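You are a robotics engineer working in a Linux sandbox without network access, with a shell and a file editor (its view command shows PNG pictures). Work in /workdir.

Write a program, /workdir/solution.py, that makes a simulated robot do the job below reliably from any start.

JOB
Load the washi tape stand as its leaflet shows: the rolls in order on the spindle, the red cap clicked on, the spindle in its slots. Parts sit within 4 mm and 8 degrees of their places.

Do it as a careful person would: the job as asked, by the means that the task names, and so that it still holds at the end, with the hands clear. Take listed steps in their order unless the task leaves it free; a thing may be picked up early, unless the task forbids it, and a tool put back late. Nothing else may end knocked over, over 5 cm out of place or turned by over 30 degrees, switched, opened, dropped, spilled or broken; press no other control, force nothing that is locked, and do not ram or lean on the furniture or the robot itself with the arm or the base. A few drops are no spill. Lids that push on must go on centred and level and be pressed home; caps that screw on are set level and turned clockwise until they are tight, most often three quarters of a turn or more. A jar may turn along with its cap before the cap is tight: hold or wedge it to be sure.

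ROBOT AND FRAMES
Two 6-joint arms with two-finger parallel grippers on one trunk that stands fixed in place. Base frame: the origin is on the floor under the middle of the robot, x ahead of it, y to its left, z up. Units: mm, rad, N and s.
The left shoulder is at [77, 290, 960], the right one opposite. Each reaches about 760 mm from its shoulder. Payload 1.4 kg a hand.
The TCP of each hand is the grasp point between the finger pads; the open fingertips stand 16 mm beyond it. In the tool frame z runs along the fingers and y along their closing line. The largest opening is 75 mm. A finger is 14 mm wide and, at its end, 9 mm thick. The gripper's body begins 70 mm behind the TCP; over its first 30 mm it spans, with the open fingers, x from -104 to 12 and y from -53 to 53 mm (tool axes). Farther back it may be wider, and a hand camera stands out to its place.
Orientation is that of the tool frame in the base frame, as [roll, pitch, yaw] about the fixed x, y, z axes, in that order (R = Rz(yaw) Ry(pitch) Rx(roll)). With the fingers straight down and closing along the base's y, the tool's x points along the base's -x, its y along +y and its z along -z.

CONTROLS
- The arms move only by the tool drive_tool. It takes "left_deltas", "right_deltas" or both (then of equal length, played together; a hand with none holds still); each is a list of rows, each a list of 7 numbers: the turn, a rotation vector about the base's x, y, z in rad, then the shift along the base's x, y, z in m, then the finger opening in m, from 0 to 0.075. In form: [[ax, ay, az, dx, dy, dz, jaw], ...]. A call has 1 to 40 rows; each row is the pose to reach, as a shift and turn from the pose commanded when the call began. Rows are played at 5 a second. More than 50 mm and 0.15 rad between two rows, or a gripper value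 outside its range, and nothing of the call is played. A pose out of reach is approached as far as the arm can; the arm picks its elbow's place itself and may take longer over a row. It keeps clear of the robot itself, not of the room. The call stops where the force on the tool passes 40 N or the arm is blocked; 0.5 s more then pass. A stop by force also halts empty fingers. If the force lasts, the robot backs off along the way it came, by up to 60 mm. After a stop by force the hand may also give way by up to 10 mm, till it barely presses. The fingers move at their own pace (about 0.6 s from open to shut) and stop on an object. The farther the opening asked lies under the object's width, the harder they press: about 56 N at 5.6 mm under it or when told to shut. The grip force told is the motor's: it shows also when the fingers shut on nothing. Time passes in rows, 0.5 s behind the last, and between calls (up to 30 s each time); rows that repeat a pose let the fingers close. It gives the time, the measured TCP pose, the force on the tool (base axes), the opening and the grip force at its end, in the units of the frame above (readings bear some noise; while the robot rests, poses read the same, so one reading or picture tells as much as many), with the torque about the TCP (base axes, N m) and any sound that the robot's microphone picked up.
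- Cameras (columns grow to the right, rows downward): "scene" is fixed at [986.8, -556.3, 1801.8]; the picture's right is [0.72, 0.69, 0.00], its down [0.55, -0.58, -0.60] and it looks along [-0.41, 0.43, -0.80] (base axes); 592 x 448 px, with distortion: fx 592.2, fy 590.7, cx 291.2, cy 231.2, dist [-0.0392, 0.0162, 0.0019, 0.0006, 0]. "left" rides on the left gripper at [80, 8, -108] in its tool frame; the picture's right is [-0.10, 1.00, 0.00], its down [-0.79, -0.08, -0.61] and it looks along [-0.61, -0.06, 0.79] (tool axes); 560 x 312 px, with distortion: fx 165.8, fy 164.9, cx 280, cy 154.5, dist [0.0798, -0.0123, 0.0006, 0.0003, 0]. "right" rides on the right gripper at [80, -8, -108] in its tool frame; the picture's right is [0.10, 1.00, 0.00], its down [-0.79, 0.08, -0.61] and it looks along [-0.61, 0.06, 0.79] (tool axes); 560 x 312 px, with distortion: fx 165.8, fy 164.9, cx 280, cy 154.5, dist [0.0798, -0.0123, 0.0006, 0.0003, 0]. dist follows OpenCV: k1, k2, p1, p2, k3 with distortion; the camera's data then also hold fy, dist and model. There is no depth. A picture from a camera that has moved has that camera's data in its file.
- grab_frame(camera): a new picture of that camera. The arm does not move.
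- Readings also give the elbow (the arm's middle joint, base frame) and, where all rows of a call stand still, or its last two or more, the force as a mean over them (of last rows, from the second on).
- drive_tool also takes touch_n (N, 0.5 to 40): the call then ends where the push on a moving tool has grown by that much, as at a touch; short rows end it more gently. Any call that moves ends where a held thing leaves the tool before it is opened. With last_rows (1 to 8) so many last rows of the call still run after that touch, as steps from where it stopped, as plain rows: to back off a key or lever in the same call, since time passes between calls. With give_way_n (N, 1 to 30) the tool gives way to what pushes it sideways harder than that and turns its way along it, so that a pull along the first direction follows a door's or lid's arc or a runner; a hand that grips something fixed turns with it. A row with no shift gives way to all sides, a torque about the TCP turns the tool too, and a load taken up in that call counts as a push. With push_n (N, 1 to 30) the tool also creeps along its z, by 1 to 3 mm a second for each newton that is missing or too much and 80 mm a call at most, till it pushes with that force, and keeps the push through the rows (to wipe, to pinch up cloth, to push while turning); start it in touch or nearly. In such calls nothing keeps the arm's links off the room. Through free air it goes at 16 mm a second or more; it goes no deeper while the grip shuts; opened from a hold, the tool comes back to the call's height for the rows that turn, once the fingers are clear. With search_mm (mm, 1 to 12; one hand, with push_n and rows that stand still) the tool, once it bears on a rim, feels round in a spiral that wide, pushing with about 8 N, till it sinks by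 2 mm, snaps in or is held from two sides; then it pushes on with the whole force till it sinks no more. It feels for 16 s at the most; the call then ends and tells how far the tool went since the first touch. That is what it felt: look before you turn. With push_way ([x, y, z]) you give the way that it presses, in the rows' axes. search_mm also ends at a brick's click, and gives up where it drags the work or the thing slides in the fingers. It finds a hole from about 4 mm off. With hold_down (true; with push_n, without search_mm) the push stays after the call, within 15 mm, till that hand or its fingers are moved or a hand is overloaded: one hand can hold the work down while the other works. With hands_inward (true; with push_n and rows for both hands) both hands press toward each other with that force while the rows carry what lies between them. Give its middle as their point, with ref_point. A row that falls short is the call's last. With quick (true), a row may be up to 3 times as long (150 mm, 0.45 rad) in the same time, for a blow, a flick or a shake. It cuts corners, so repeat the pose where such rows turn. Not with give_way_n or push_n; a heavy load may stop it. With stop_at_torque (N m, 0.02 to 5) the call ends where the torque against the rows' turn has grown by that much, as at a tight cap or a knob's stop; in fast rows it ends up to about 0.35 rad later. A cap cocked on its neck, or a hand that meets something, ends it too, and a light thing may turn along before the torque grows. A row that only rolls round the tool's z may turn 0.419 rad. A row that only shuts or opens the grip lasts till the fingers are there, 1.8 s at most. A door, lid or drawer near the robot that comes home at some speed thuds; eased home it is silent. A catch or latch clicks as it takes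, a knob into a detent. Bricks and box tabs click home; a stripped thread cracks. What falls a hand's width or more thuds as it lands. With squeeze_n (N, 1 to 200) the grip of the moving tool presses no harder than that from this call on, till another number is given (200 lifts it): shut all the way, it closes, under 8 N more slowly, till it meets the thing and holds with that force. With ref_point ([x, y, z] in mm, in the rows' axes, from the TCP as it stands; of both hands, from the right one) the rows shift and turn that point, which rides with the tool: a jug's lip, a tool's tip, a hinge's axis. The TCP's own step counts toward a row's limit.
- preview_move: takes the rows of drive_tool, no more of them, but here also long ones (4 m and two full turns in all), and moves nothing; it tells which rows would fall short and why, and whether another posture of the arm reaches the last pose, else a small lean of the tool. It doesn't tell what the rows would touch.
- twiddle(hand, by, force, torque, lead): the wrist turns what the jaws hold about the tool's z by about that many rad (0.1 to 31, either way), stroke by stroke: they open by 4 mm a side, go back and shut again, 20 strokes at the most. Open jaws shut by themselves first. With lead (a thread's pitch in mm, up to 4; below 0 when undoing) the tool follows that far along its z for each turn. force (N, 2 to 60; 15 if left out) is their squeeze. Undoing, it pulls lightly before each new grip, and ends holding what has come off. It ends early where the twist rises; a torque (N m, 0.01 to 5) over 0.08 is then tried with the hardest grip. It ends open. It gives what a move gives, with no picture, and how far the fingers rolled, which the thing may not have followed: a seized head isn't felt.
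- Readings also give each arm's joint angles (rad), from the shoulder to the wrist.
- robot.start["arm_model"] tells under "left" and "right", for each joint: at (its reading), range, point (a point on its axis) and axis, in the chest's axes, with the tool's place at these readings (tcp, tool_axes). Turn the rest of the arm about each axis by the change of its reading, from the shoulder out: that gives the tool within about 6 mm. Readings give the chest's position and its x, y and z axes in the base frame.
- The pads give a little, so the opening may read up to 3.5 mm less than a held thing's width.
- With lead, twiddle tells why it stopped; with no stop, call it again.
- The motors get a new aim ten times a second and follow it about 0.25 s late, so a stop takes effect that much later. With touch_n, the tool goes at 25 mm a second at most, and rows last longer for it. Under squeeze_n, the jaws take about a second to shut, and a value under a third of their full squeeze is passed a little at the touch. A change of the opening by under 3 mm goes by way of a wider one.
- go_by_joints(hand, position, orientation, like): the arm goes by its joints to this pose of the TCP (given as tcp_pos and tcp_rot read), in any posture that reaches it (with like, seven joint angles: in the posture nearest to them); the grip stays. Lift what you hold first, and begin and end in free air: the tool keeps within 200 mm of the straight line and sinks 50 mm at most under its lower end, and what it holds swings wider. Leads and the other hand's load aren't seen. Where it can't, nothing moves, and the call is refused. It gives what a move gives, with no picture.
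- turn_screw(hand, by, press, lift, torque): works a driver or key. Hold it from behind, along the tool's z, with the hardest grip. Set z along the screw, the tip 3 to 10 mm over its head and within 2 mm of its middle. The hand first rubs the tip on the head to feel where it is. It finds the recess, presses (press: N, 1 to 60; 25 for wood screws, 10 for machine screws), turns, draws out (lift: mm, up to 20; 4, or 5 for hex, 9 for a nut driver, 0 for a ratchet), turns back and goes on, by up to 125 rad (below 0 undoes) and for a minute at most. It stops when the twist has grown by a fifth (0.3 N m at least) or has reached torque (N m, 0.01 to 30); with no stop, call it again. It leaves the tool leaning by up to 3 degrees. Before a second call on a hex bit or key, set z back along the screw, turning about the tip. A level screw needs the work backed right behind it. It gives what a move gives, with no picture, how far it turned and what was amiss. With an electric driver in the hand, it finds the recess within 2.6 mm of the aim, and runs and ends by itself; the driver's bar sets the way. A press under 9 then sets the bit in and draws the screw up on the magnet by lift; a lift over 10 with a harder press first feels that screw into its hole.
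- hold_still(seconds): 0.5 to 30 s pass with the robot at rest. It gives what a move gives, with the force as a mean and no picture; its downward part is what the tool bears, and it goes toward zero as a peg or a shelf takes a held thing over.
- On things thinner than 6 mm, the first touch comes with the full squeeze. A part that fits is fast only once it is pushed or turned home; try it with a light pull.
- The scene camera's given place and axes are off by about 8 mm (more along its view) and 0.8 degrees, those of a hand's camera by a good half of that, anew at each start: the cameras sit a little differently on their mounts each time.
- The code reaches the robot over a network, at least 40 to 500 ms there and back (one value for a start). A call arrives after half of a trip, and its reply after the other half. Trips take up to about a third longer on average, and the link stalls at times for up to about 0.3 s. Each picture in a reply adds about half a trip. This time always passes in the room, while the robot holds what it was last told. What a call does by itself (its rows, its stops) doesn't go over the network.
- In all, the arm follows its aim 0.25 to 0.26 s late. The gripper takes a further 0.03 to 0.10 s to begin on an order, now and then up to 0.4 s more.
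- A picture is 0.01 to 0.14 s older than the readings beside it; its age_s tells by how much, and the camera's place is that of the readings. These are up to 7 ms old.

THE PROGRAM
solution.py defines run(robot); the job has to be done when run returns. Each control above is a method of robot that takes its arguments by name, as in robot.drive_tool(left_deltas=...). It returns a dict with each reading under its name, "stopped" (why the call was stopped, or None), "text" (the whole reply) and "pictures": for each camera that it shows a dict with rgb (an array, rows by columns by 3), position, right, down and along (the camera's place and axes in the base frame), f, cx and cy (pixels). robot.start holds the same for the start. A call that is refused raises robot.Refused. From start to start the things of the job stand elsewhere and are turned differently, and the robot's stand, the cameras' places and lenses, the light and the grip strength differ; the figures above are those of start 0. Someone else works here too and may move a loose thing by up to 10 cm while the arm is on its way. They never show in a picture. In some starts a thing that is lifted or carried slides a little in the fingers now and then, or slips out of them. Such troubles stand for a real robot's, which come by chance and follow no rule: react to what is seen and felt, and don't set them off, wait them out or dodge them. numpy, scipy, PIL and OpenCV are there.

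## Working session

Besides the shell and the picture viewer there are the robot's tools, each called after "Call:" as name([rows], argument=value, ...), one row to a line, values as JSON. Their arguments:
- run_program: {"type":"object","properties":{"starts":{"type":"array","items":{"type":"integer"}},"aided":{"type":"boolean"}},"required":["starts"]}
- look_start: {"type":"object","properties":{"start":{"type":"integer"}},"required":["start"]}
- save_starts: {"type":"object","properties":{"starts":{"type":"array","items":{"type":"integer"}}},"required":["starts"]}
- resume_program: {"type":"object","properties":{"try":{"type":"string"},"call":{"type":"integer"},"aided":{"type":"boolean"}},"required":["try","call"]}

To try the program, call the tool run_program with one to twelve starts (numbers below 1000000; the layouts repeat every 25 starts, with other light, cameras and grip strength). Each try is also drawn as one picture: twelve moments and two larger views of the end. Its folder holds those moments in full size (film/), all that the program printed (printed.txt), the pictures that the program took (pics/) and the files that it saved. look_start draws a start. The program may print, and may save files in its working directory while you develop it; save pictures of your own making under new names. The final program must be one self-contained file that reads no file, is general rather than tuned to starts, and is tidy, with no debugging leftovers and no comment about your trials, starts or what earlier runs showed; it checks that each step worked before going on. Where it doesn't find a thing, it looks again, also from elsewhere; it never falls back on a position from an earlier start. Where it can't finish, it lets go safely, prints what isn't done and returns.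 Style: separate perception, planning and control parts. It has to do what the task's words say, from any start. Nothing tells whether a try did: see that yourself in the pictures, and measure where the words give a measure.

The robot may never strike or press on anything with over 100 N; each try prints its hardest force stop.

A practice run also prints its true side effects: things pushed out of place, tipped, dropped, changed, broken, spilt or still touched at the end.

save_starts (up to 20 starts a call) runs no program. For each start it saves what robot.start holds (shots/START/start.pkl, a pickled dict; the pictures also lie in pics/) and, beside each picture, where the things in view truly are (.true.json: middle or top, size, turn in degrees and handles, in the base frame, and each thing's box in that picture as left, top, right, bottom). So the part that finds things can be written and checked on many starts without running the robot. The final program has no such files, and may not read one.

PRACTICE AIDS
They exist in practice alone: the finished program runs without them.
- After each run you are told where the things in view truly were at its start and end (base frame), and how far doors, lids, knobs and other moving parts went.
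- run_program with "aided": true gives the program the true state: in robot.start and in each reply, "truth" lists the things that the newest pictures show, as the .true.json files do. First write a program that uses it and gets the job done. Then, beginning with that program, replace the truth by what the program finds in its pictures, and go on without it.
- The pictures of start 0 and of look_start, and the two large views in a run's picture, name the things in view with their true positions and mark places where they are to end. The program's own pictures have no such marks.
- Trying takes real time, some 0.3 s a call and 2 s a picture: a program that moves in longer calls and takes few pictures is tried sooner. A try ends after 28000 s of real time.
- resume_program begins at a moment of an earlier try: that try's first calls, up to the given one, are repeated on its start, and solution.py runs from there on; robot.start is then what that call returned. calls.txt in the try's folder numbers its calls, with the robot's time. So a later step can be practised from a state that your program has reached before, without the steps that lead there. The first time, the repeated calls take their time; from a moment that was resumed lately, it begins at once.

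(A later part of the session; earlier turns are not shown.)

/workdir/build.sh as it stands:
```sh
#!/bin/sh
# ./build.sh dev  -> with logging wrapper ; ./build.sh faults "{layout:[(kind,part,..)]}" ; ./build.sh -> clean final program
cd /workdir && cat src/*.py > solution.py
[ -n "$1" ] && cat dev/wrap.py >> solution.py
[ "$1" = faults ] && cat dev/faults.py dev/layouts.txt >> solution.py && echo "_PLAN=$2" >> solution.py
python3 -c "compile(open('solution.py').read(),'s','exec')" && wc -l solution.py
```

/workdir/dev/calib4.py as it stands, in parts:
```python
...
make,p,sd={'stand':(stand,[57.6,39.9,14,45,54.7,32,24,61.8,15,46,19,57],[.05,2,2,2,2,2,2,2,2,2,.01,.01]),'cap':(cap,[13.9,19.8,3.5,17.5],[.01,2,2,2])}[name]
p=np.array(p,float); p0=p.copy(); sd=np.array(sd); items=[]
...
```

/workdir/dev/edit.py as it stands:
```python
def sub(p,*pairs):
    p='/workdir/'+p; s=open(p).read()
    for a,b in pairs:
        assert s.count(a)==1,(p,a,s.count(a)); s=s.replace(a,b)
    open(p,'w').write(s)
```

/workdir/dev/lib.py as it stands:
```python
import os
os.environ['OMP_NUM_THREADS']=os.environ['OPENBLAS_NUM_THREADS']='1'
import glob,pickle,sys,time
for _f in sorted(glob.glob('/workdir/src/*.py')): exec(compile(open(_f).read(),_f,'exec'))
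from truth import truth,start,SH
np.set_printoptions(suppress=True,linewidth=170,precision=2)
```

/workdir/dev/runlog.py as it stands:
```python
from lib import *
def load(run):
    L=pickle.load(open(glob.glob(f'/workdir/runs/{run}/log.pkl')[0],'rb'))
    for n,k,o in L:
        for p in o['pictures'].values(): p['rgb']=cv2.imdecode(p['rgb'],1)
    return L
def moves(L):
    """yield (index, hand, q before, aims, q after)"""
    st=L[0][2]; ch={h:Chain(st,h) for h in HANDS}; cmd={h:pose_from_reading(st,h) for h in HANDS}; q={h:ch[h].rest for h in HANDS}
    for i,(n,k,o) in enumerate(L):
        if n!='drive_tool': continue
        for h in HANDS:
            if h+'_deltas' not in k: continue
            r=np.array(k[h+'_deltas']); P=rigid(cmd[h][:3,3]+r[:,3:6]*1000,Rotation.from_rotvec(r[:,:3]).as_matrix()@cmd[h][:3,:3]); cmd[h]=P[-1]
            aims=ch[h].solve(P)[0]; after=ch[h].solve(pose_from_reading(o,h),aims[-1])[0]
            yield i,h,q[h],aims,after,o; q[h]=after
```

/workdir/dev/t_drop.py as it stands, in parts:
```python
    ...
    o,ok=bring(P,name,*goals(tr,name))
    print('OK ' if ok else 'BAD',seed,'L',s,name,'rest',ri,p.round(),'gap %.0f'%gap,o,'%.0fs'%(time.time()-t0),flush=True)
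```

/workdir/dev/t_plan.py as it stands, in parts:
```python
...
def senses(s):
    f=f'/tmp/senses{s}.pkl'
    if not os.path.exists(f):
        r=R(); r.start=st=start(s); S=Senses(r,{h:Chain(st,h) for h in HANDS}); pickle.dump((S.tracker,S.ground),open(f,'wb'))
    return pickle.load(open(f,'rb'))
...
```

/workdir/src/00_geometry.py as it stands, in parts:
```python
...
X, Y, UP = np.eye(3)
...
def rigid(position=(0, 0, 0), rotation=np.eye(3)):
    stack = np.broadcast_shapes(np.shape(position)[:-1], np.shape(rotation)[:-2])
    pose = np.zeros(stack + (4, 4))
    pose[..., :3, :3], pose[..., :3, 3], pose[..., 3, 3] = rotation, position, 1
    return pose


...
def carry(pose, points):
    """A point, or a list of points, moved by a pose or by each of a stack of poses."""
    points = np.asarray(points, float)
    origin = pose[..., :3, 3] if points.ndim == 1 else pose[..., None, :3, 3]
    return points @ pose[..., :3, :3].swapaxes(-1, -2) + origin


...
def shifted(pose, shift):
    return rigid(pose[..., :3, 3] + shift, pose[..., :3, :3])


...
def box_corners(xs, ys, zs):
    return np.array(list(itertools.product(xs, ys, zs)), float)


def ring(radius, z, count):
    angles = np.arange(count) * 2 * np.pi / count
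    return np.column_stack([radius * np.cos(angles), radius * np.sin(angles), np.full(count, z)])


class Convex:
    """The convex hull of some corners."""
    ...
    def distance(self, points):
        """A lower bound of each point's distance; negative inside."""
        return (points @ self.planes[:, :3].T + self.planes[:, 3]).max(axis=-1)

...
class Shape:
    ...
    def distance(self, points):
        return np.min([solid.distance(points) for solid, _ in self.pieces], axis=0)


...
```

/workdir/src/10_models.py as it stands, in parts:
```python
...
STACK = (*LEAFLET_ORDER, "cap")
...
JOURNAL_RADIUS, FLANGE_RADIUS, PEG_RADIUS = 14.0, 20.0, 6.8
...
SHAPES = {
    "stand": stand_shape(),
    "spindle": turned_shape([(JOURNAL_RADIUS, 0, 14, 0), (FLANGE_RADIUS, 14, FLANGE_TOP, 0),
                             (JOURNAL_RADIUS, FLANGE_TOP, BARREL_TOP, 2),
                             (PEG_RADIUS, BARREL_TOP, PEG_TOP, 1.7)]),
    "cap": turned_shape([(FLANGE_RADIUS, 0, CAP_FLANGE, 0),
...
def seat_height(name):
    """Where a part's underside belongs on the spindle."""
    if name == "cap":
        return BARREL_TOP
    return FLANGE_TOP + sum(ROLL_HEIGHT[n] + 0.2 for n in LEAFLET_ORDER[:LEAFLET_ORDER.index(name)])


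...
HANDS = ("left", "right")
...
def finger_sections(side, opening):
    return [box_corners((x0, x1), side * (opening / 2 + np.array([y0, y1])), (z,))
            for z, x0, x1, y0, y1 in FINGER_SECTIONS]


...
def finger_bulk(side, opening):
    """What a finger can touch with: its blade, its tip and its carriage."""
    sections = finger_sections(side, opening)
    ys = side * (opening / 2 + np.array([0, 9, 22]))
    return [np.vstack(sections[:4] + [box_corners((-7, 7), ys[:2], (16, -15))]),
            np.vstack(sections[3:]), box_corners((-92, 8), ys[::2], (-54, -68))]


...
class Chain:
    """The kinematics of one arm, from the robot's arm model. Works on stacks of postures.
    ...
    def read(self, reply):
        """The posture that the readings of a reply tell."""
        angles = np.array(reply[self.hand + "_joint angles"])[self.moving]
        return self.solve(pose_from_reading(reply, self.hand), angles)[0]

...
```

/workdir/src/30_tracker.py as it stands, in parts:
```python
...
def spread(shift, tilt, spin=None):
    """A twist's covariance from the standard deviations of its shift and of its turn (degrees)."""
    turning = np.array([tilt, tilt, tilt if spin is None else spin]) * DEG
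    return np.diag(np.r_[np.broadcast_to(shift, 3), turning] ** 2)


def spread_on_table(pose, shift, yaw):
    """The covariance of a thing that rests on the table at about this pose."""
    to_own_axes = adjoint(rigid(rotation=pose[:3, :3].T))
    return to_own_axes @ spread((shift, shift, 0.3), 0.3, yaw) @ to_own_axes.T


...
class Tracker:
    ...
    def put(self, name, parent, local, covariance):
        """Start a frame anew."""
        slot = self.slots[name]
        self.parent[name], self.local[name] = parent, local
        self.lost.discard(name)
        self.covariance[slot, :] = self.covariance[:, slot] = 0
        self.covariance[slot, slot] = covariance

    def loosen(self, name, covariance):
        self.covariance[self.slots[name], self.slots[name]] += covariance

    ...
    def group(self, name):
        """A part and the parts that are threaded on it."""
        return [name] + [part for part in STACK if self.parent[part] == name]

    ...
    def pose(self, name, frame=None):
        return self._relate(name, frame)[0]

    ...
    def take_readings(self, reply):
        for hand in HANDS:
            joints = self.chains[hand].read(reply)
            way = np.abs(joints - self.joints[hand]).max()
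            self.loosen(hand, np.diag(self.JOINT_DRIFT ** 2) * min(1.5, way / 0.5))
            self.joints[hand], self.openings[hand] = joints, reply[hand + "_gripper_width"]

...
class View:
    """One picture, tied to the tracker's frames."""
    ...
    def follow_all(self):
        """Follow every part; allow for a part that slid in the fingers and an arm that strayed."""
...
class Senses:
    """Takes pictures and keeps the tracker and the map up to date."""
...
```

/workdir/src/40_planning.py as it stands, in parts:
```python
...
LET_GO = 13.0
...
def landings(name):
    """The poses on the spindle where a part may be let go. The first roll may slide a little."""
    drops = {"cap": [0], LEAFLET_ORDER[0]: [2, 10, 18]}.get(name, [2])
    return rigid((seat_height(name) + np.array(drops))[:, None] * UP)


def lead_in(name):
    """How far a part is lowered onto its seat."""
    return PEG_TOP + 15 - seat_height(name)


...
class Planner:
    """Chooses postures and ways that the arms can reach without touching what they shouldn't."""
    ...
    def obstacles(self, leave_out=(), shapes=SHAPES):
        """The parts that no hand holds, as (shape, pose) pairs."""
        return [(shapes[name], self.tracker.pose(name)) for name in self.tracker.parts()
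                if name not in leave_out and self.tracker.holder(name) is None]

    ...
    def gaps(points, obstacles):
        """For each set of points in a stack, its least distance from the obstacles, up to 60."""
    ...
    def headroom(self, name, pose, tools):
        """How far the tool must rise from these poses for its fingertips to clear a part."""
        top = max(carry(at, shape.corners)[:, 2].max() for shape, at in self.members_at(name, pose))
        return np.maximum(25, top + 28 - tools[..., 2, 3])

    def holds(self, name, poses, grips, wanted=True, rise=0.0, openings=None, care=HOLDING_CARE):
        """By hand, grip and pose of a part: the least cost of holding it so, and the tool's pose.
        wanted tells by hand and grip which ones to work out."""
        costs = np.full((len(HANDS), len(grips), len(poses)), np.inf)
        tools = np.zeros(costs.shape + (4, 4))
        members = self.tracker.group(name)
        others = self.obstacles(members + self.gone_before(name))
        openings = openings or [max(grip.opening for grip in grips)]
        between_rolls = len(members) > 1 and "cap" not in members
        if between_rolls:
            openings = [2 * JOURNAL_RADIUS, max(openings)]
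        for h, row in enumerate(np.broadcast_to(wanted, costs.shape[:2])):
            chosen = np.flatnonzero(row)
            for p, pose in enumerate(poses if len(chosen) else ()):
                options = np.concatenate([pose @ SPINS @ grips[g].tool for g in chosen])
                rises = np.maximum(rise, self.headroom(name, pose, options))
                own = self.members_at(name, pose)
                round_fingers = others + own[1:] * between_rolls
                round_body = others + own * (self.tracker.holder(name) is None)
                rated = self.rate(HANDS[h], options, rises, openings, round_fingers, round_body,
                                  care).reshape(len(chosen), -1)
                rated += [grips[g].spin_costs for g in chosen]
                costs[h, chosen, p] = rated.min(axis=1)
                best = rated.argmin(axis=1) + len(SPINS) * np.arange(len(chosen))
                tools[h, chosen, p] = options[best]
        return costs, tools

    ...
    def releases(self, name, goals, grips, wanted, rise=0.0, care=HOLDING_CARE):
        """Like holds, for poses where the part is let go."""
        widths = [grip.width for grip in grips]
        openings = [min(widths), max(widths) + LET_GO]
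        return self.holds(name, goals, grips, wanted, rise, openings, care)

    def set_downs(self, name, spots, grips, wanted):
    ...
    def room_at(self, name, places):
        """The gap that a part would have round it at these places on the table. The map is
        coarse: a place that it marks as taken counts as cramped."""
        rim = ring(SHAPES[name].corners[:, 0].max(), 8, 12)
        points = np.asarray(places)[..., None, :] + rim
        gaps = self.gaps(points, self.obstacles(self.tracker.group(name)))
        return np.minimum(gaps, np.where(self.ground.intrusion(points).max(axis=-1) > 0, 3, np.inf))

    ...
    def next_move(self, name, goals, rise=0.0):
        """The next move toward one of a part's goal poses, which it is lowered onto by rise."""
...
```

```bash
cd /workdir/dev && cat t_plan.py | cut -c1-200; python3 - <<'EOF'
from edit import sub
sub('src/40_planning.py',
("""    def holds(self, name, poses, grips, wanted=True, rise=0.0, openings=None, care=HOLDING_CARE):
        \"\"\"By hand, grip and pose of a part: the least cost of holding it so, and the tool's pose.
        wanted tells by hand and grip which ones to work out.\"\"\"
""","""    def holds(self, name, poses, grips, wanted=True, rise=0.0, widest=None, care=HOLDING_CARE):
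        \"\"\"By hand, grip and pose of a part: the least cost of holding it so, and the tool's pose.
        The fingers need room both shut on the part and open at their widest.
        wanted tells by hand and grip which ones to work out.\"\"\"
"""),
("""        openings = openings or [max(grip.opening for grip in grips)]
        between_rolls = len(members) > 1 and "cap" not in members
        if between_rolls:
            openings = [2 * JOURNAL_RADIUS, max(openings)]
""","""        between_rolls = len(members) > 1 and "cap" not in members
        openings = [2 * JOURNAL_RADIUS if between_rolls else min(grip.width for grip in grips),
                    widest or max(grip.opening for grip in grips)]
"""),
("""        widths = [grip.width for grip in grips]
        openings = [min(widths), max(widths) + LET_GO]
        return self.holds(name, goals, grips, wanted, rise, openings, care)
""","""        widest = max(grip.width for grip in grips) + LET_GO
        return self.holds(name, goals, grips, wanted, rise, widest, care)
"""))
EOF
cat > t_near.py <<'EOF'
import sys,os
from t_plan import *
if os.environ.get('OLD'): exec(compile(open('/workdir/src_bak10/40_planning.py').read(),'old','exec'))
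# a part is moved next to something else: is there a plan, and do the fingers keep clear on the whole way down and shut?
rng=np.random.default_rng(int(sys.argv[1])); N=int(sys.argv[2])
def clear(P,name,m):
    o=P.obstacles(P.tracker.group(name)); res=[]
    rise=P.headroom(name,m.part,m.tool)
    for ops,rs in (([m.grip.opening],np.linspace(0,rise+15,8)),(np.linspace(m.grip.width,m.grip.opening,4),[0]),([m.grip.width],np.linspace(0,25,6))):
        pts=np.vstack([sk[s]+s*op/2*Y for sk in (P.finger_skins,P.carriage_skins) for s in (-1,1) for op in ops]+[P.body_skins[m.hand]])
        res.append(P.gaps(carry(shifted(m.tool,np.array(rs,float)[:,None]*UP),pts),o).min())
    return np.round(res,1)
for it in range(N):
    s=int(rng.integers(25)); k=int(rng.integers(5)); name=STACK[k]
    tr,g=senses(s); P=Planner(tr,g)
    for n in STACK[:k]: tr.put(n,'spindle',rigid(seat_height(n)*UP),spread(1,1))
    p0=tr.pose(name)[:3,3]
    for _ in range(400):
        a=rng.uniform(0,2*np.pi); d=rng.uniform(45,100); p=p0+d*np.array([np.cos(a),np.sin(a),0])
        r=SHAPES[name].corners[:,0].max(); pts=p+np.vstack([ring(r,z,16) for z in (8,25,45)])
        gap=P.gaps(pts,P.obstacles([name]))
        near=P.gaps(pts,P.obstacles([n for n in SHAPES if n not in ('stand',*tr.group('spindle'))]))
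        if gap>6 and near<18 and p[0]>285 and P.room_at(name,p)>4: break
    else: continue
    tr.put(name,None,rigid(p),spread(1,1)); t0=time.time()
    m=P.next_move(name,tr.pose('spindle')@landings(name),lead_in(name))
    print(s,name,p[:2].round(),'gap %.0f'%gap,m.action,'%.1f'%m.cost,m.hand,m.grip and round(m.grip.tilt),m.grip and round(m.grip.opening),clear(P,name,m) if np.isfinite(m.cost) else 'BAD','%.0fs'%(time.time()-t0),flush=True)
EOF
(OLD=1 timeout 560 python3 t_near.py 1 90 > a.txt &  timeout 560 python3 t_near.py 1 90 > b.txt; wait); paste -d'|' a.txt <(cut -d' ' -f7- b.txt) | cut -c1-170
```

```text
from lib import *
import os
class R: pass
def senses(s):
    f=f'/tmp/senses{s}.pkl'
    if not os.path.exists(f):
        r=R(); r.start=st=start(s); S=Senses(r,{h:Chain(st,h) for h in HANDS}); pickle.dump((S.tracker,S.ground),open(f,'wb'))
    return pickle.load(open(f,'rb'))
def bring(P,n,goals,rise):
    tr=P.tracker; o=''
    for i in range(7):
        m=P.next_move(n,goals,rise)
        if not np.isfinite(m.cost): return o+' FAIL',False
        if i==0: o+=f"{m.cost:.1f}"
        if m.action=='pick': tr.put(n,m.hand,inverse(m.grip.tool),spread(1,1)); o+=f"{m.hand[0]}{m.grip.tilt:.0f}"
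        elif m.action in('drag','set down'): tr.put(n,None,settled(n,shifted(m.part,0 if m.pull is None else m.pull),np.eye(4)),spread(1,1)); o+='/'+m.action.upper()+'/'
        else: return o,True
    return o+' LOOP',False
def whole(P):
    tr=P.tracker; o=''
    for n in STACK:
        h=seat_height(n); goals=[shifted(tr.pose('spindle'),(h+d)*UP) for d in ((2,) if h>30 else (2,10,18))]
        o+=f" {n[:2]} "+bring(P,n,goals,PEG_TOP+15-h)[0]
        tr.put(n,'spindle',rigid(h*UP),spread(1,1))
    return o+' | '+bring(P,'spindle',tr.pose('stand')@np.array(SLOT_POSES),53)[0]
if __name__=='__main__':
  for s in map(int,sys.argv[1:]):
    tr,g=senses(s); t0=time.time()
    print(s,whole(Planner(tr,g)),'%.0fs'%(time.time()-t0),flush=True)
18 pink [518.  56.] gap 10 pick 0.6 left 20 70 [ 8.7  8.7 12.1] 2s|10 pick 0.6 left 20 70 [ 8.7  8.7 12.1] 2s
6 pink [585.  77.] gap 17 pick 2.8 left 28 70 [6.5 2.3 2.5] 1s|17 pick 5.3 left 28 70 [7.1 5.5 5.6] 1s
1 yellow [484.  68.] gap 8 pick 1.1 left 28 72 [5.1 4.8 7.9] 4s|8 pick 1.1 left 28 72 [5.1 4.8 7.9] 4s
8 yellow [548. -55.] gap 15 pick 0.7 right 28 72 [ 7.6  6.5 10.2] 4s|pick 0.7 right 28 72 [ 7.6  6.5 10.2] 3s
6 blue [510. 151.] gap 8 pick 0.7 left 12 74 [ 7.5  7.5 10.2] 1s|pick 0.7 left 12 74 [ 7.5  7.5 10.2] 1s
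21 teal [443.   0.] gap 8 pick 0.3 left 12 75 [9.5 9.5 9.6] 3s|gap 8 pick 0.3 left 12 75 [9.5 9.5 9.6] 3s
3 teal [436. -11.] gap 8 pick 0.3 left 20 75 [12.4  8.2  8.5] 2s|pick 0.3 left 20 75 [12.4  8.2  8.5] 2s
18 pink [501. 109.] gap 11 pick 0.6 left 20 70 [11.  11.  11.2] 2s|pick 0.6 left 20 70 [11.  11.  11.2] 2s
4 teal [ 478. -138.] gap 12 pick 0.3 right 28 75 [18.8 11.8 11.8] 2s|12 pick 0.3 right 28 75 [19.5 19.  19. ] 2s
0 blue [ 448. -169.] gap 13 pick 0.7 right 28 74 [7.4 7.4 8.3] 1s|13 pick 0.7 right 28 74 [7.4 7.4 8.3] 1s
16 teal [508. -31.] gap 13 pick 0.0 right 20 75 [23.1 17.2 17.2] 2s|pick 0.0 right 20 75 [23.1 17.2 17.2] 2s
10 blue [449. 142.] gap 13 pick 0.9 left 12 74 [13.7  7.3  7.3] 2s|pick 0.9 left 12 74 [13.7  7.3  7.3] 2s
15 yellow [511. -46.] gap 9 pick 3.5 right 28 72 [6.3 6.3 6.3] 8s|pick 3.5 right 28 72 [6.3 6.3 6.3] 7s
10 cap [500. 222.] gap 7 pick 0.4 left 20 52 [ 6.5 -0.9 -0.9] 1s|pick 1.1 left 28 52 [10.7  6.5  6.5] 1s
3 teal [439.  71.] gap 18 pick 0.0 left 20 75 [18.3 10.2 10.2] 2s|18 pick 0.0 left 20 75 [18.3 10.2 10.2] 2s
0 blue [414. -90.] gap 7 pick 0.7 right 28 74 [8.3 5.5 6.2] 2s|pick 0.8 right 28 74 [13.   8.9  8.9] 2s
10 teal [472.   2.] gap 14 pick 0.3 left 12 75 [18.6 18.6 18.6] 2s|gap 14 pick 0.3 left 12 75 [18.6 18.6 18.6] 2s
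23 blue [500. -65.] gap 6 pick 2.3 right 41 74 [5.7 5.7 9.9] 1s|pick 2.3 right 41 74 [5.7 5.7 9.9] 2s
24 yellow [455.  46.] gap 15 pick 0.6 left 28 72 [14.3  7.4  7.4] 5s|15 pick 1.1 left 28 72 [11.7 11.7 11.7] 6s
17 blue [447. -66.] gap 10 pick 0.8 right 28 74 [15.1 11.3 11.3] 2s|pick 0.8 right 28 74 [15.1 15.1 15.1] 2s
20 yellow [ 572. -219.] gap 13 pick 0.7 right 20 72 [14.6 14.6 14.8] 3s|13 pick 0.7 right 20 72 [14.6 14.6 14.8] 3s
21 blue [567.  45.] gap 7 pick 3.2 left 28 74 [6.4 6.4 9.6] 1s|7 pick 3.2 left 28 74 [6.4 6.4 9.6] 1s
6 teal [520.  -4.] gap 17 pick 0.3 right 28 75 [ 8.9  8.9 15.1] 2s|17 pick 0.3 right 28 75 [ 8.9  8.9 15.1] 2s
0 yellow [521. -19.] gap 11 pick 1.9 right 28 72 [9.6 9.6 9.6] 3s|pick 1.9 right 28 72 [9.6 9.6 9.6] 3s
20 pink [398. -10.] gap 13 pick 0.6 right 5 70 [20.2 19.  19.2] 2s|pick 0.6 right 5 70 [20.2 19.  19.2] 2s
6 teal [525.   1.] gap 12 pick 0.3 right 28 75 [10.2 10.2 14.5] 2s|gap 12 pick 0.3 right 28 75 [10.2 10.2 14.5] 1s
14 pink [540.  90.] gap 8 pick 2.8 left 28 70 [6.9 6.9 9.4] 1s|8 pick 2.8 left 28 70 [6.9 6.9 9.4] 1s
24 teal [440. -67.] gap 9 pick 0.3 right 28 75 [17.5 15.4 15.4] 3s|pick 0.3 right 28 75 [17.8 17.8 17.8] 3s
13 teal [578. -10.] gap 11 pick 4.2 right 50 75 [6.2 6.2 8.3] 1s|pick 4.2 right 50 75 [6.2 6.2 8.3] 1s
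6 yellow [578.  63.] gap 9 pick 2.2 left 28 72 [9.  2.8 2.8] 1s|9 pick 5.8 left 20 72 [11.6 10.8 10.8] 1s
21 pink [555.  64.] gap 14 pick 1.4 left 28 70 [6.6 6.6 8. ] 1s|14 pick 1.4 left 28 70 [6.6 6.6 8. ] 1s
18 blue [436. 301.] gap 18 pick 0.6 left 5 74 [ 8.2  8.2 12.2] 1s|pick 0.6 left 5 74 [ 8.2  8.2 12.2] 1s
7 teal [ 517. -128.] gap 13 pick 0.7 right 35 75 [10.  10.  13.5] 1s|13 pick 0.7 right 35 75 [10.  10.  13.5] 1s
16 blue [443. 110.] gap 7 pick 0.8 left 5 74 [16.5 16.5 16.5] 1s|pick 0.8 left 5 74 [16.5 16.5 16.5] 2s
13 cap [384. -35.] gap 7 pick 1.1 left 28 52 [13.9  8.   8. ] 1s|pick 1.2 left 28 52 [13.9 13.5 13.5] 2s
16 teal [519. -30.] gap 6 pick 0.0 right 20 75 [15.2 10.9 10.9] 1s|pick 0.0 right 20 75 [15.2 10.9 10.9] 2s
16 yellow [349.  47.] gap 13 pick 0.5 right 35 72 [12.7 12.7 14.4] 4s|13 pick 0.5 right 35 72 [14.5 14.5 19.7] 5s
20 yellow [ 576. -227.] gap 16 pick 0.5 right 20 72 [17.6 17.6 17.6] 3s|16 pick 0.5 right 20 72 [17.6 17.6 17.6] 3s
0 blue [ 417. -170.] gap 17 pick 0.7 right 28 74 [16.8 16.3 17.7] 2s|17 pick 0.7 right 28 74 [16.8 16.3 17.7] 2s
17 pink [416. 104.] gap 7 pick 0.7 right 28 70 [11.6 11.6 13.7] 2s|pick 0.7 right 28 70 [11.6 11.6 13.7] 2s
10 teal [542.  62.] gap 7 pick 0.5 left 28 75 [ 7.9  7.9 11.4] 2s|7 pick 0.5 left 28 75 [ 7.9  7.9 11.4] 2s
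8 yellow [625.  62.] gap 13 drag 8.2 right 34 0 [7. 7. 7.] 11s|13 drag 8.2 right 34 0 [7. 7. 7.] 11s
8 cap [565. 119.] gap 10 pick 4.2 left 20 52 [4.8 4.7 4.9] 1s|pick 4.2 left 20 52 [4.8 4.7 4.9] 1s
10 blue [440. 153.] gap 14 pick 0.5 left 20 74 [11.   7.8 10.9] 2s|pick 0.5 left 20 74 [11.   7.8 10.9] 3s
16 teal [507. -18.] gap 8 pick 0.0 right 20 75 [23.2 18.4 18.4] 2s|pick 0.0 right 20 75 [23.2 18.4 18.4] 2s
18 cap [409. 276.] gap 11 pick 0.7 left 5 52 [12.6 12.6 12.6] 2s|pick 0.7 left 5 52 [12.6 12.6 12.6] 1s
14 teal [474. 218.] gap 8 pick 0.6 left 35 75 [ 9.4  9.4 12.9] 1s|pick 0.6 left 35 75 [ 9.4  9.4 12.9] 1s
24 teal [423. -53.] gap 7 pick 0.2 right 28 75 [16.6  9.3  9.3] 2s|pick 0.2 right 28 75 [16.7 16.3 16.3] 3s
18 teal [568.  10.] gap 18 pick 4.5 left 50 75 [2.1 1.2 7.4] 1s|18 pick 4.5 left 50 75 [2.1 1.2 7.4] 1s
17 pink [521.   4.] gap 13 pick 1.1 left 35 70 [15.8 14.  14.1] 1s|gap 13 pick 1.3 left 35 70 [15.8 14.  14.1] 1s
17 blue [451. -89.] gap 15 pick 0.7 right 28 74 [16.7 16.7 16.7] 1s|pick 0.7 right 28 74 [16.7 16.7 16.7] 2s
10 teal [579.  53.] gap 7 pick 1.1 right 41 75 [6.3 5.8 5.8] 1s|7 pick 1.3 right 41 75 [6.3 5.8 5.8] 1s
16 yellow [344.  58.] gap 12 pick 0.5 right 35 72 [ 9.8  9.8 13.2] 4s|12 pick 0.5 right 35 72 [11.4 11.4 15.3] 5s
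7 yellow [395. -58.] gap 9 pick 0.4 left 28 72 [ 6.6  6.6 10.9] 5s|pick 0.4 left 28 72 [ 6.6  6.6 10.9] 5s
11 teal [ 506. -170.] gap 18 pick 0.5 right 28 75 [20.3 14.3 14.3] 2s|18 pick 0.6 right 35 75 [18.3 18.3 18.8] 1s
17 yellow [406. 102.] gap 8 pick 0.4 right 28 72 [13.3 13.3 14.7] 4s|pick 0.4 right 28 72 [13.3 13.3 14.7] 4s
22 yellow [461. 106.] gap 7 pick 1.0 left 41 72 [14.6 14.6 16.3] 3s|pick 1.0 left 41 72 [14.6 14.6 16.3] 2s
3 yellow [459. 207.] gap 6 pick 0.5 left 35 72 [18.2 12.9 12.9] 3s|pick 0.5 left 35 72 [18.7 18.7 18.7] 3s
18 blue [426. 301.] gap 7 pick 0.6 left 5 74 [ 8.2  8.2 14.9] 1s|pick 0.6 left 5 74 [ 8.2  8.2 14.9] 1s
17 yellow [409.  98.] gap 13 pick 0.3 right 28 72 [10.6 10.6 14.7] 4s|13 pick 0.3 right 28 72 [10.6 10.6 14.7] 4s
16 blue [413. 135.] gap 10 pick 1.1 left 5 74 [15.3 15.3 15.3] 2s|pick 1.1 left 5 74 [15.3 15.3 15.3] 2s
7 yellow [ 433. -121.] gap 7 pick 0.7 right 35 72 [10.6  5.6  5.6] 3s|7 pick 0.7 right 35 72 [16.4  7.3  7.3] 3s
19 blue [423. -40.] gap 10 pick 0.5 right 12 74 [17.8 17.8 18.9] 2s|pick 0.5 right 12 74 [17.8 17.8 18.9] 2s
0 cap [427.  16.] gap 11 pick 1.0 right 28 52 [12.1  6.1  6.1] 3s|11 pick 1.9 right 28 52 [12.1  6.1  6.1] 3s
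4 cap [444. 175.] gap 13 pick 4.3 right 35 52 [8.9 3.9 3.9] 1s|pick 2.4 left 5 52 [ 7.9  8.  14.6] 8s
6 pink [579.  82.] gap 11 pick 4.1 left 20 70 [9.7 7.  7. ] 1s|11 pick 4.9 left 20 70 [9.7 7.  7. ] 1s
23 yellow [588.  40.] gap 11 pick 1.2 left 46 72 [11.7 11.7 11.8] 2s|11 pick 1.2 left 46 72 [11.7 11.7 11.8] 2s
9 yellow [625. -37.] gap 12 drag 8.2 right 27 0 [6.1 6.1 6.1] 9s|drag 8.2 right 27 0 [6.1 6.1 6.1] 10s
24 teal [524. -34.] gap 17 pick 1.1 right 20 75 [11.2 11.2 11.2] 2s|pick 1.1 right 20 75 [11.2 11.2 11.2] 1s
23 cap [321.  22.] gap 17 pick 5.6 left 41 52 [26.6 26.6 26.7] 10s|17 pick 5.6 left 41 52 [26.6 26.6 26.7] 8s
```

```bash
cd /workdir/dev && cat > t_near1.py <<'EOF'
import sys,os
sys.argv=['',1,0]
exec(open('t_near.py').read())
tr,g=senses(5); P=Planner(tr,g); name='cap'
for n in STACK[:4]: tr.put(n,'spindle',rigid(seat_height(n)*UP),spread(1,1))
tr.put(name,None,rigid(tr.pose('spindle')[:3,3]+(447-495,-38+61,0)),spread(1,1))
for i in range(4):
    m=P.next_move(name,tr.pose('spindle')@landings(name),lead_in(name))
    print(m.action,'%.1f'%m.cost,m.hand,round(m.grip.tilt),round(m.grip.opening),clear(P,name,m)); P.failures[m.hand].append(m.tool)
EOF
echo old; OLD=1 python3 t_near1.py; echo new; python3 t_near1.py; (timeout 500 python3 t_plan2.py 0 1 2 3 4 5 6 7 8 9 10 11 12 > a.txt & timeout 500 python3 t_plan2.py 13 14 15 16 17 18 19 20 21 22 23 24 > b.txt; wait); cat a.txt b.txt | sed 's/([0-9.]*)//g; s/>[0-9.]*//g' | cut -c1-170
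```

```text
old
pick 2.1 right 28 52 [7.6 1.3 1.3]
pick 2.7 left 35 52 [14.8  9.7  9.7]
pick 4.6 right 28 52 [7.6 1.3 1.3]
pick 3.2 right 46 52 [8.1 8.7 8.8]
new
pick 2.9 left 35 52 [14.8  9.7  9.7]
pick 3.2 right 35 52 [14.2  9.3  9.3]
pick 3.4 left 46 52 [8.1 8.7 8.8]
pick 5.4 left 35 52 [14.8  9.7  9.7]
0 sp(471,52) 0.0 0.0 0.0 0.0 0.0 || ye 0.8l41 te 1.2r46 pi 0.5l20 bl 0.7r28 ca 0.0l20 | 0.8l-40 33s
1 sp(451,178) 0.0 0.0 0.0 0.0 0.0 || ye 0.3l28 te 1.2r46 pi 2.0l46 bl 0.8l5 ca 0.6l5 | 0.9l-40 31s
2 sp(562,164) 0.0 0.0 0.0 0.0 0.6 || ye 0.3l28 te 0.2l28 pi 0.7l28 bl 0.7l28 ca 0.7l20 | 1.0l-46 19s
3 sp(497,181) 0.0 0.0 0.0 0.0 0.0 || ye 0.3l28 te 0.0l20 pi 0.5l12 bl 0.6l12 ca 0.0l12 | 1.3l-40 22s
4 sp(533,-163) 0.0 0.0 0.0 0.0 0.0 || ye 4.1l28/SET DOWN/r28 te 0.0r20 pi 1.9r20 bl 0.5r20 ca 2.1l12/SET DOWN/r20 | 1.1r-46 62s
5 sp(500,-59) 0.0 0.0 0.0 0.0 0.0 || ye 0.3r28 te 0.4l35 pi 2.3l50 bl 0.9l35 ca 0.0r20 | 2.1l-46 28s
6 sp(385,8) 0.2 0.0 0.0 0.0 0.0 || ye 1.7l41 te 0.0r20 pi 0.9l28 bl 0.5l12 ca 0.0l12 | 4.9l-40 25s
7 sp(460,114) 0.0 0.0 0.0 0.0 0.0 || ye 2.8l20 te 0.5r35 pi 0.5l20 bl 0.7l20 ca 0.4l12 | 0.8l-46 27s
8 sp(349,43) 0.0 0.0 0.0 0.0 0.0 || ye 1.2r41 te 0.0r20 pi 0.5r12 bl 0.5l12 ca 0.1l20 | 0.8r-40 33s
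9 sp(409,0) 0.0 0.0 0.0 0.0 0.0 || ye 8.0/DRAG/l46 te 0.0r20 pi 0.8l28 bl 0.5r12 ca 0.0l12 | 0.7r-46 30s
10 sp(439,54) 0.0 0.0 0.0 0.0 0.0 || ye 3.5l41 te 0.2l28 pi 0.7r28 bl 0.5l12 ca 0.0l12 | 0.6l-46 27s
11 sp(513,-103) 0.0 0.0 0.0 0.0 0.0 || ye 2.9l50 te 0.2r20 pi 0.5r20 bl 1.3l41 ca 0.1r20 | 0.7r-40 16s
12 sp(368,80) 0.0 0.0 0.0 0.0 0.0 || ye 1.0r41 te 0.3r28 pi 0.5l12 bl 0.7l28 ca 0.1r20 | 0.3l-46 27s
13 sp(532,29) 0.0 0.0 0.0 0.0 0.7 || ye 0.8l41 te 0.8r41 pi 0.7l28 bl 0.9r35 ca 0.9l28 | 1.3l-40 25s
14 sp(622,319) 0.1 0.0 0.0 0.0 2.3 || ye 0.6l35 te 2.5l12/SET DOWN/l35 pi 1.0l35 bl 1.4l41 ca 2.5l28 | 2.6l50/SET DOWN/r-40 70s
15 sp(597,113) 0.0 0.0 0.0 0.0 2.3 || ye 3.0l41 te 3.8l53 pi 0.9l35 bl 3.7l50 ca 2.7l35 | 2.7l56/SET DOWN/l-46 46s
16 sp(396,77) 0.0 0.0 0.0 0.0 0.0 || ye 0.3l28 te 0.0r20 pi 0.5l12 bl 0.8l28 ca 0.0l12 | 0.4l-40 31s
17 sp(507,-55) 0.0 0.0 0.0 0.0 0.0 || ye 0.3r28 te 0.1r20 pi 0.5r20 bl 0.5r20 ca 0.1r20 | 1.3r-46 31s
18 sp(371,317) 0.0 0.0 0.0 0.0 0.0 || ye 0.3l28 te 1.3l41 pi 0.5l12 bl 0.8l28 ca 0.0l12 | 0.6l-40 23s
19 sp(336,85) 0.0 0.0 0.0 0.0 0.0 || ye 0.3r28 te 0.4r35 pi 1.6l46 bl 0.5r20 ca 0.1l20 | 0.4l-40 29s
20 sp(339,-29) 0.0 0.0 0.0 0.0 0.0 || ye 8.8r20 te 7.4/DRAG/l53 pi 0.5r12 bl 0.6r12 ca 0.1l20 | 0.5r-46 42s
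21 sp(346,81) 0.0 0.0 0.0 0.0 0.0 || ye 0.3l28 te 0.0l20 pi 0.6l20 bl 2.7l50 ca 0.0l12 | 0.3l-40 28s
22 sp(529,-86) 0.0 0.0 0.0 0.0 0.2 || ye 0.3r28 te 0.2r28 pi 1.3l41 bl 1.1r35 ca 0.3r20 | 1.7r-40 20s
23 sp(587,-14) 0.0 0.0 0.0 0.0 4.4 || ye 1.3l46 te 0.8r41 pi 1.4r41 bl 1.2r41 ca 5.2r41 | 3.1r62 23s
24 sp(461,-12) 0.0 0.0 0.0 0.0 0.0 || ye 0.4r28 te 0.0r20 pi 0.5r20 bl 1.3l28 ca 2.9r35 | 0.8r-40 26s
```

```bash
cd /workdir/dev && cat > t_clamp.py <<'EOF'
from runlog import *
L=load('038_start652180'); st=L[0][2]
class R: start=st
S=Senses(R,{h:Chain(st,h) for h in HANDS}); tr=S.tracker
M=pickle.load(open('/workdir/runs/039_start652180/moment.pkl','rb'))
tr.take_readings(M[0])
off=tr.pose('spindle')[:3,3]-(495,-61,730); print('frame offset',off)
for n in STACK[:4]: tr.put(n,'spindle',rigid(seat_height(n)*UP),spread(1.5,1))
tr.loosen('spindle',spread(1,2))
tr.put('cap',None,rigid(np.array([447,-38,730])+off),spread_on_table(np.eye(4),2,0))
for i in range(2):
  for src,o in (('scene',M[3]),('right',M[1]),('left',M[2])):
    v=View(tr,src,o['pictures'][src]); v.follow_all(); print(src,v.seen)
for n in ('cap','spindle','blue'): print(n,tr.pose(n,'right')[:3,3],tr.pose(n,'right')[:3,2],tr.pose(n)[:3,3])
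B=tr.pose('blue','right'); rim=carry(B,ring(24.9,19.7,72))
print('blue top rim in tool axes (x,y,z):'); print(rim[np.argsort(-rim[:,0])[:40:2]])
op=M[0]['right_gripper_width']
for side in (-1,1):
    b=finger_bulk(side,op)
    print(side,'gap of pieces',[Convex(c).distance(rim).min().round(1) for c in b],'hull of all',Convex(np.vstack(b)).distance(rim).min().round(1))
im=np.hstack([cv2.resize(np.asarray(M[3]['pictures']['scene']['rgb'])[230:400,230:400],(680,680),interpolation=cv2.INTER_CUBIC),cv2.resize(np.asarray(M[1]['pictures']['right']['rgb'])[52:312,150:410],(680,680),interpolation=cv2.INTER_CUBIC)])
cv2.imwrite('a.png',np.clip(im[...,::-1]*1.4,0,255).astype('u1'))
EOF
python3 t_clamp.py
```

```text
frame offset [11.77  4.45  0.05]
scene {'pink', 'cap', 'yellow', 'teal', 'spindle', 'blue', 'stand'}
right {'yellow', 'teal', 'pink', 'cap'}
left {'stand', 'cap'}
scene {'pink', 'cap', 'yellow', 'teal', 'spindle', 'blue', 'stand'}
right {'yellow', 'teal', 'pink', 'cap'}
left {'stand', 'cap'}
cap [11.12 -0.41 24.09] [-0.47 -0.01 -0.88] [459.42 -32.6  730.05]
spindle [-35.73  -3.49  48.87] [-0.5   0.03 -0.87] [507.62 -54.87 730.3 ]
blue [-69.96  -1.16 -15.72] [-0.48  0.04 -0.87] [508.64 -51.66 803.36]
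blue top rim in tool axes (x,y,z):
[[-57.7    0.3  -44.97]
 [-57.8    2.47 -44.82]
 [-58.06   4.61 -44.59]
 [-58.49   6.72 -44.26]
 [-59.08   8.77 -43.85]
 [-59.82  10.75 -43.35]
 [-60.71  12.64 -42.78]
 [-61.75  14.44 -42.13]
 [-62.92  16.12 -41.41]
 [-64.21  17.68 -40.63]
 [-65.63  19.1  -39.78]
 [-67.15  20.37 -38.89]
 [-68.76  21.48 -37.95]
 [-70.45  22.42 -36.97]
 [-72.21  23.2  -35.97]
 [-74.03  23.79 -34.93]
 [-75.89  24.2  -33.89]
 [-77.78  24.42 -32.84]
 [-79.68  24.45 -31.78]
 [-81.58  24.29 -30.74]]
-1 gap of pieces [np.float64(21.2), np.float64(5.0), np.float64(10.1)] hull of all -0.7
1 gap of pieces [np.float64(19.9), np.float64(6.1), np.float64(11.2)] hull of all -0.4
```

View /workdir/dev/a.png

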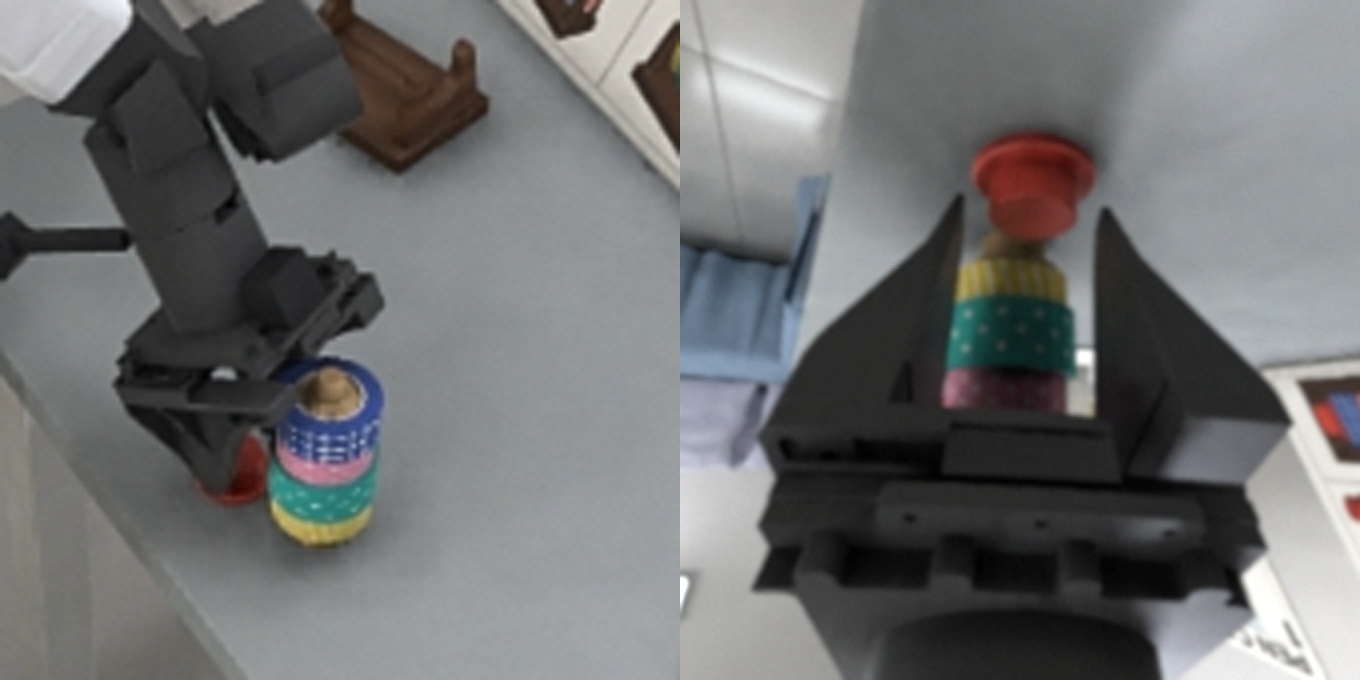

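```bash
cd /workdir/dev && python3 - <<'EOF'
from edit import sub
sub('src/10_models.py',
('''    """What a finger can touch with: its blade, its tip and its carriage."""
    sections = finger_sections(side, opening)
    ys = side * (opening / 2 + np.array([0, 9, 22]))
    return [np.vstack(sections[:4] + [box_corners((-7, 7), ys[:2], (16, -15))]),
            np.vstack(sections[3:]), box_corners((-92, 8), ys[::2], (-54, -68))]
''','''    """What a finger can touch with: its blade, the blade's thick root and its carriage."""
    ys = side * (opening / 2 + np.array([0, 9, 22]))
    blade = [box_corners((-7, 7), ys[:2], (16,)), box_corners((-92, 8), ys[:2], (-54,))]
    return [np.vstack(blade), np.vstack(finger_sections(side, opening)[3:]),
            box_corners((-92, 8), ys[::2], (-54, -68))]
'''))
EOF
python3 t_clamp.py | tail -2; python3 t_near1.py; cp a.txt a_old.txt; cp b.txt b_old.txt; (timeout 520 python3 t_plan2.py 0 1 2 3 4 5 6 7 8 9 10 11 12 > a.txt & timeout 520 python3 t_plan2.py 13 14 15 16 17 18 19 20 21 22 23 24 > b.txt; wait); cat a.txt b.txt | sed 's/([0-9.]*)//g; s/>[0-9.]*//g' | cut -c1-170
```

```text
-1 gap of pieces [np.float64(-0.6), np.float64(5.0), np.float64(10.1)] hull of all -0.6
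1 gap of pieces [np.float64(-0.4), np.float64(6.1), np.float64(11.2)] hull of all -0.4
pick 2.9 left 41 52 [12.2  6.8  6.8]
pick 3.2 right 41 52 [11.3  6.8  6.8]
pick 3.7 left 50 52 [7.9 7.9 8.8]
pick 4.2 right 50 52 [7.9 7.9 8.8]
0 sp(471,52) 0.0 0.0 0.0 0.0 0.0 || ye 0.8l41 te 1.2r46 pi 0.5l20 bl 0.7r28 ca 0.0l20 | 0.8l-40 29s
1 sp(451,178) 0.0 0.0 0.0 0.0 0.0 || ye 0.3l28 te 1.5r46 pi 2.0l46 bl 0.8l5 ca 0.6l5 | 0.9l-40 29s
2 sp(562,164) 0.0 0.0 0.0 0.0 0.6 || ye 0.3l28 te 0.2l28 pi 0.7l28 bl 0.7l28 ca 0.7l20 | 1.0l-46 19s
3 sp(497,181) 0.0 0.0 0.0 0.0 0.0 || ye 0.3l28 te 0.0l20 pi 0.5l12 bl 0.6l12 ca 0.0l12 | 1.3l-40 26s
4 sp(533,-163) 0.0 0.0 0.0 0.0 0.0 || ye 4.1l28/SET DOWN/r28 te 0.0r20 pi 1.9r20 bl 0.5r20 ca 2.0l12/SET DOWN/r20 | 1.1r-46 60s
5 sp(500,-59) 0.0 0.0 0.0 0.0 0.0 || ye 0.3r28 te 0.4l35 pi 2.3l50 bl 0.9l35 ca 0.0r20 | 2.1l-46 29s
6 sp(385,8) 0.2 0.0 0.0 0.0 0.0 || ye 2.0l41 te 0.0r20 pi 0.9l28 bl 0.5l12 ca 0.0l12 | 3.4r35/SET DOWN/l-40 79s
7 sp(460,114) 0.0 0.0 0.0 0.0 0.0 || ye 1.6l28 te 0.5r35 pi 0.5l20 bl 0.7l20 ca 0.4l12 | 0.8l-46 37s
8 sp(349,43) 0.0 0.0 0.0 0.0 0.0 || ye 1.2r41 te 0.0r20 pi 0.5r12 bl 0.5l12 ca 0.0l20 | 0.8r-40 38s
9 sp(409,0) 0.0 0.0 0.0 0.0 0.0 || ye 8.0/DRAG/l46 te 0.0r20 pi 0.9l28 bl 0.5r12 ca 0.0l12 | 0.7r-46 37s
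10 sp(439,54) 0.0 0.0 0.0 0.0 0.0 || ye 3.5l41 te 0.2l28 pi 0.7r28 bl 0.5l12 ca 0.0l12 | 0.6l-46 33s
11 sp(513,-103) 0.0 0.0 0.0 0.0 0.0 || ye 2.9l50 te 0.2r20 pi 0.5r20 bl 1.3l41 ca 0.0r20 | 0.7r-40 24s
12 sp(368,80) 0.0 0.0 0.0 0.0 0.0 || ye 1.0r41 te 0.3r28 pi 0.5l20 bl 0.7l28 ca 0.0r20 | 0.3l-46 38s
13 sp(532,29) 0.0 0.0 0.0 0.0 0.7 || ye 0.8l41 te 0.8r41 pi 0.7l28 bl 0.9r35 ca 0.9l28 | 1.3l-40 19s
14 sp(622,319) 0.0 0.0 0.0 0.0 2.3 || ye 0.6l35 te 2.5l12/SET DOWN/l35 pi 1.0l35 bl 1.4l41 ca 2.5l28 | 2.5l50/SET DOWN/r-40 53s
15 sp(597,113) 0.0 0.0 0.0 0.0 2.3 || ye 3.0l41 te 3.8l53 pi 0.9l35 bl 3.7l50 ca 2.7l35 | 2.7l56/SET DOWN/l-46 43s
16 sp(396,77) 0.0 0.0 0.0 0.0 0.0 || ye 0.3l28 te 0.0r20 pi 0.5l12 bl 0.8l28 ca 0.0l12 | 0.4l-40 34s
17 sp(507,-55) 0.0 0.0 0.0 0.0 0.0 || ye 0.3r28 te 0.1r20 pi 0.5r20 bl 0.5r20 ca 0.1r20 | 1.3r-46 33s
18 sp(371,317) 0.0 0.0 0.0 0.0 0.0 || ye 0.4l28 te 1.3l41 pi 0.5l12 bl 0.8l28 ca 0.0l12 | 0.6l-40 29s
19 sp(336,85) 0.0 0.0 0.0 0.0 0.0 || ye 0.3r28 te 0.4r35 pi 1.6l46 bl 0.5r20 ca 0.0l20 | 0.4l-40 45s
20 sp(339,-29) 0.0 0.0 0.0 0.0 0.0 || ye 9.0r12 te 7.4/DRAG/l53 pi 0.5r12 bl 0.6r12 ca 0.0l20 | 0.5r-46 55s
21 sp(346,81) 0.0 0.0 0.0 0.0 0.0 || ye 0.3l28 te 0.0l20 pi 0.7l20 bl 2.7l50 ca 0.0l12 | 0.3l-40 39s
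22 sp(529,-86) 0.0 0.0 0.0 0.0 0.2 || ye 0.3r28 te 0.2r28 pi 1.3l41 bl 1.1r35 ca 0.2r20 | 1.7r-40 26s
23 sp(587,-14) 0.0 0.0 0.0 0.0 4.4 || ye 1.4l46 te 0.8r41 pi 1.4r41 bl 1.2r41 ca 5.2r41 | 2.3r56 64s
24 sp(461,-12) 0.0 0.0 0.0 0.0 0.0 || ye 0.4r28 te 0.0r20 pi 0.5r20 bl 1.4l20 ca 2.9r35 | 0.8r-40 40s
```

```bash
cd /workdir/dev; (timeout 500 python3 t_near.py 1 90 > a.txt &  timeout 500 python3 t_near.py 2 90 > b.txt; wait); cat a.txt b.txt | wc -l; grep BAD a.txt b.txt; cat a.txt b.txt | python3 -c "
import sys,re
import numpy as np
rows=[(l,[float(x) for x in re.findall(r'\[([^\]]*)\]',l)[-1].split()]) for l in sys.stdin if 'BAD' not in l]
m=np.array([min(r[1]) for r in rows]); print(np.percentile(m,[0,5,25,50]))
for l,c in rows:
    if min(c)<3.5: print(l.strip())
"; cd .. && ./build.sh dev && awk 'length>100 {print FILENAME": "FNR}' src/*.py
```

```text
144
[0.4   4.175 7.1   9.4  ]
10 cap [500. 222.] gap 7 pick 2.6 left 28 52 [3.4 2.6 2.6] 2s
13 yellow [563.  75.] gap 12 pick 4.9 left 35 72 [1.4 0.4 1.2] 3s
9 pink [561.  26.] gap 14 pick 4.2 left 35 70 [0.8 0.8 4.4] 1s
5 cap [487.  -4.] gap 11 pick 4.5 left 35 52 [8.3 2.6 2.6] 4s
2487 solution.py
```

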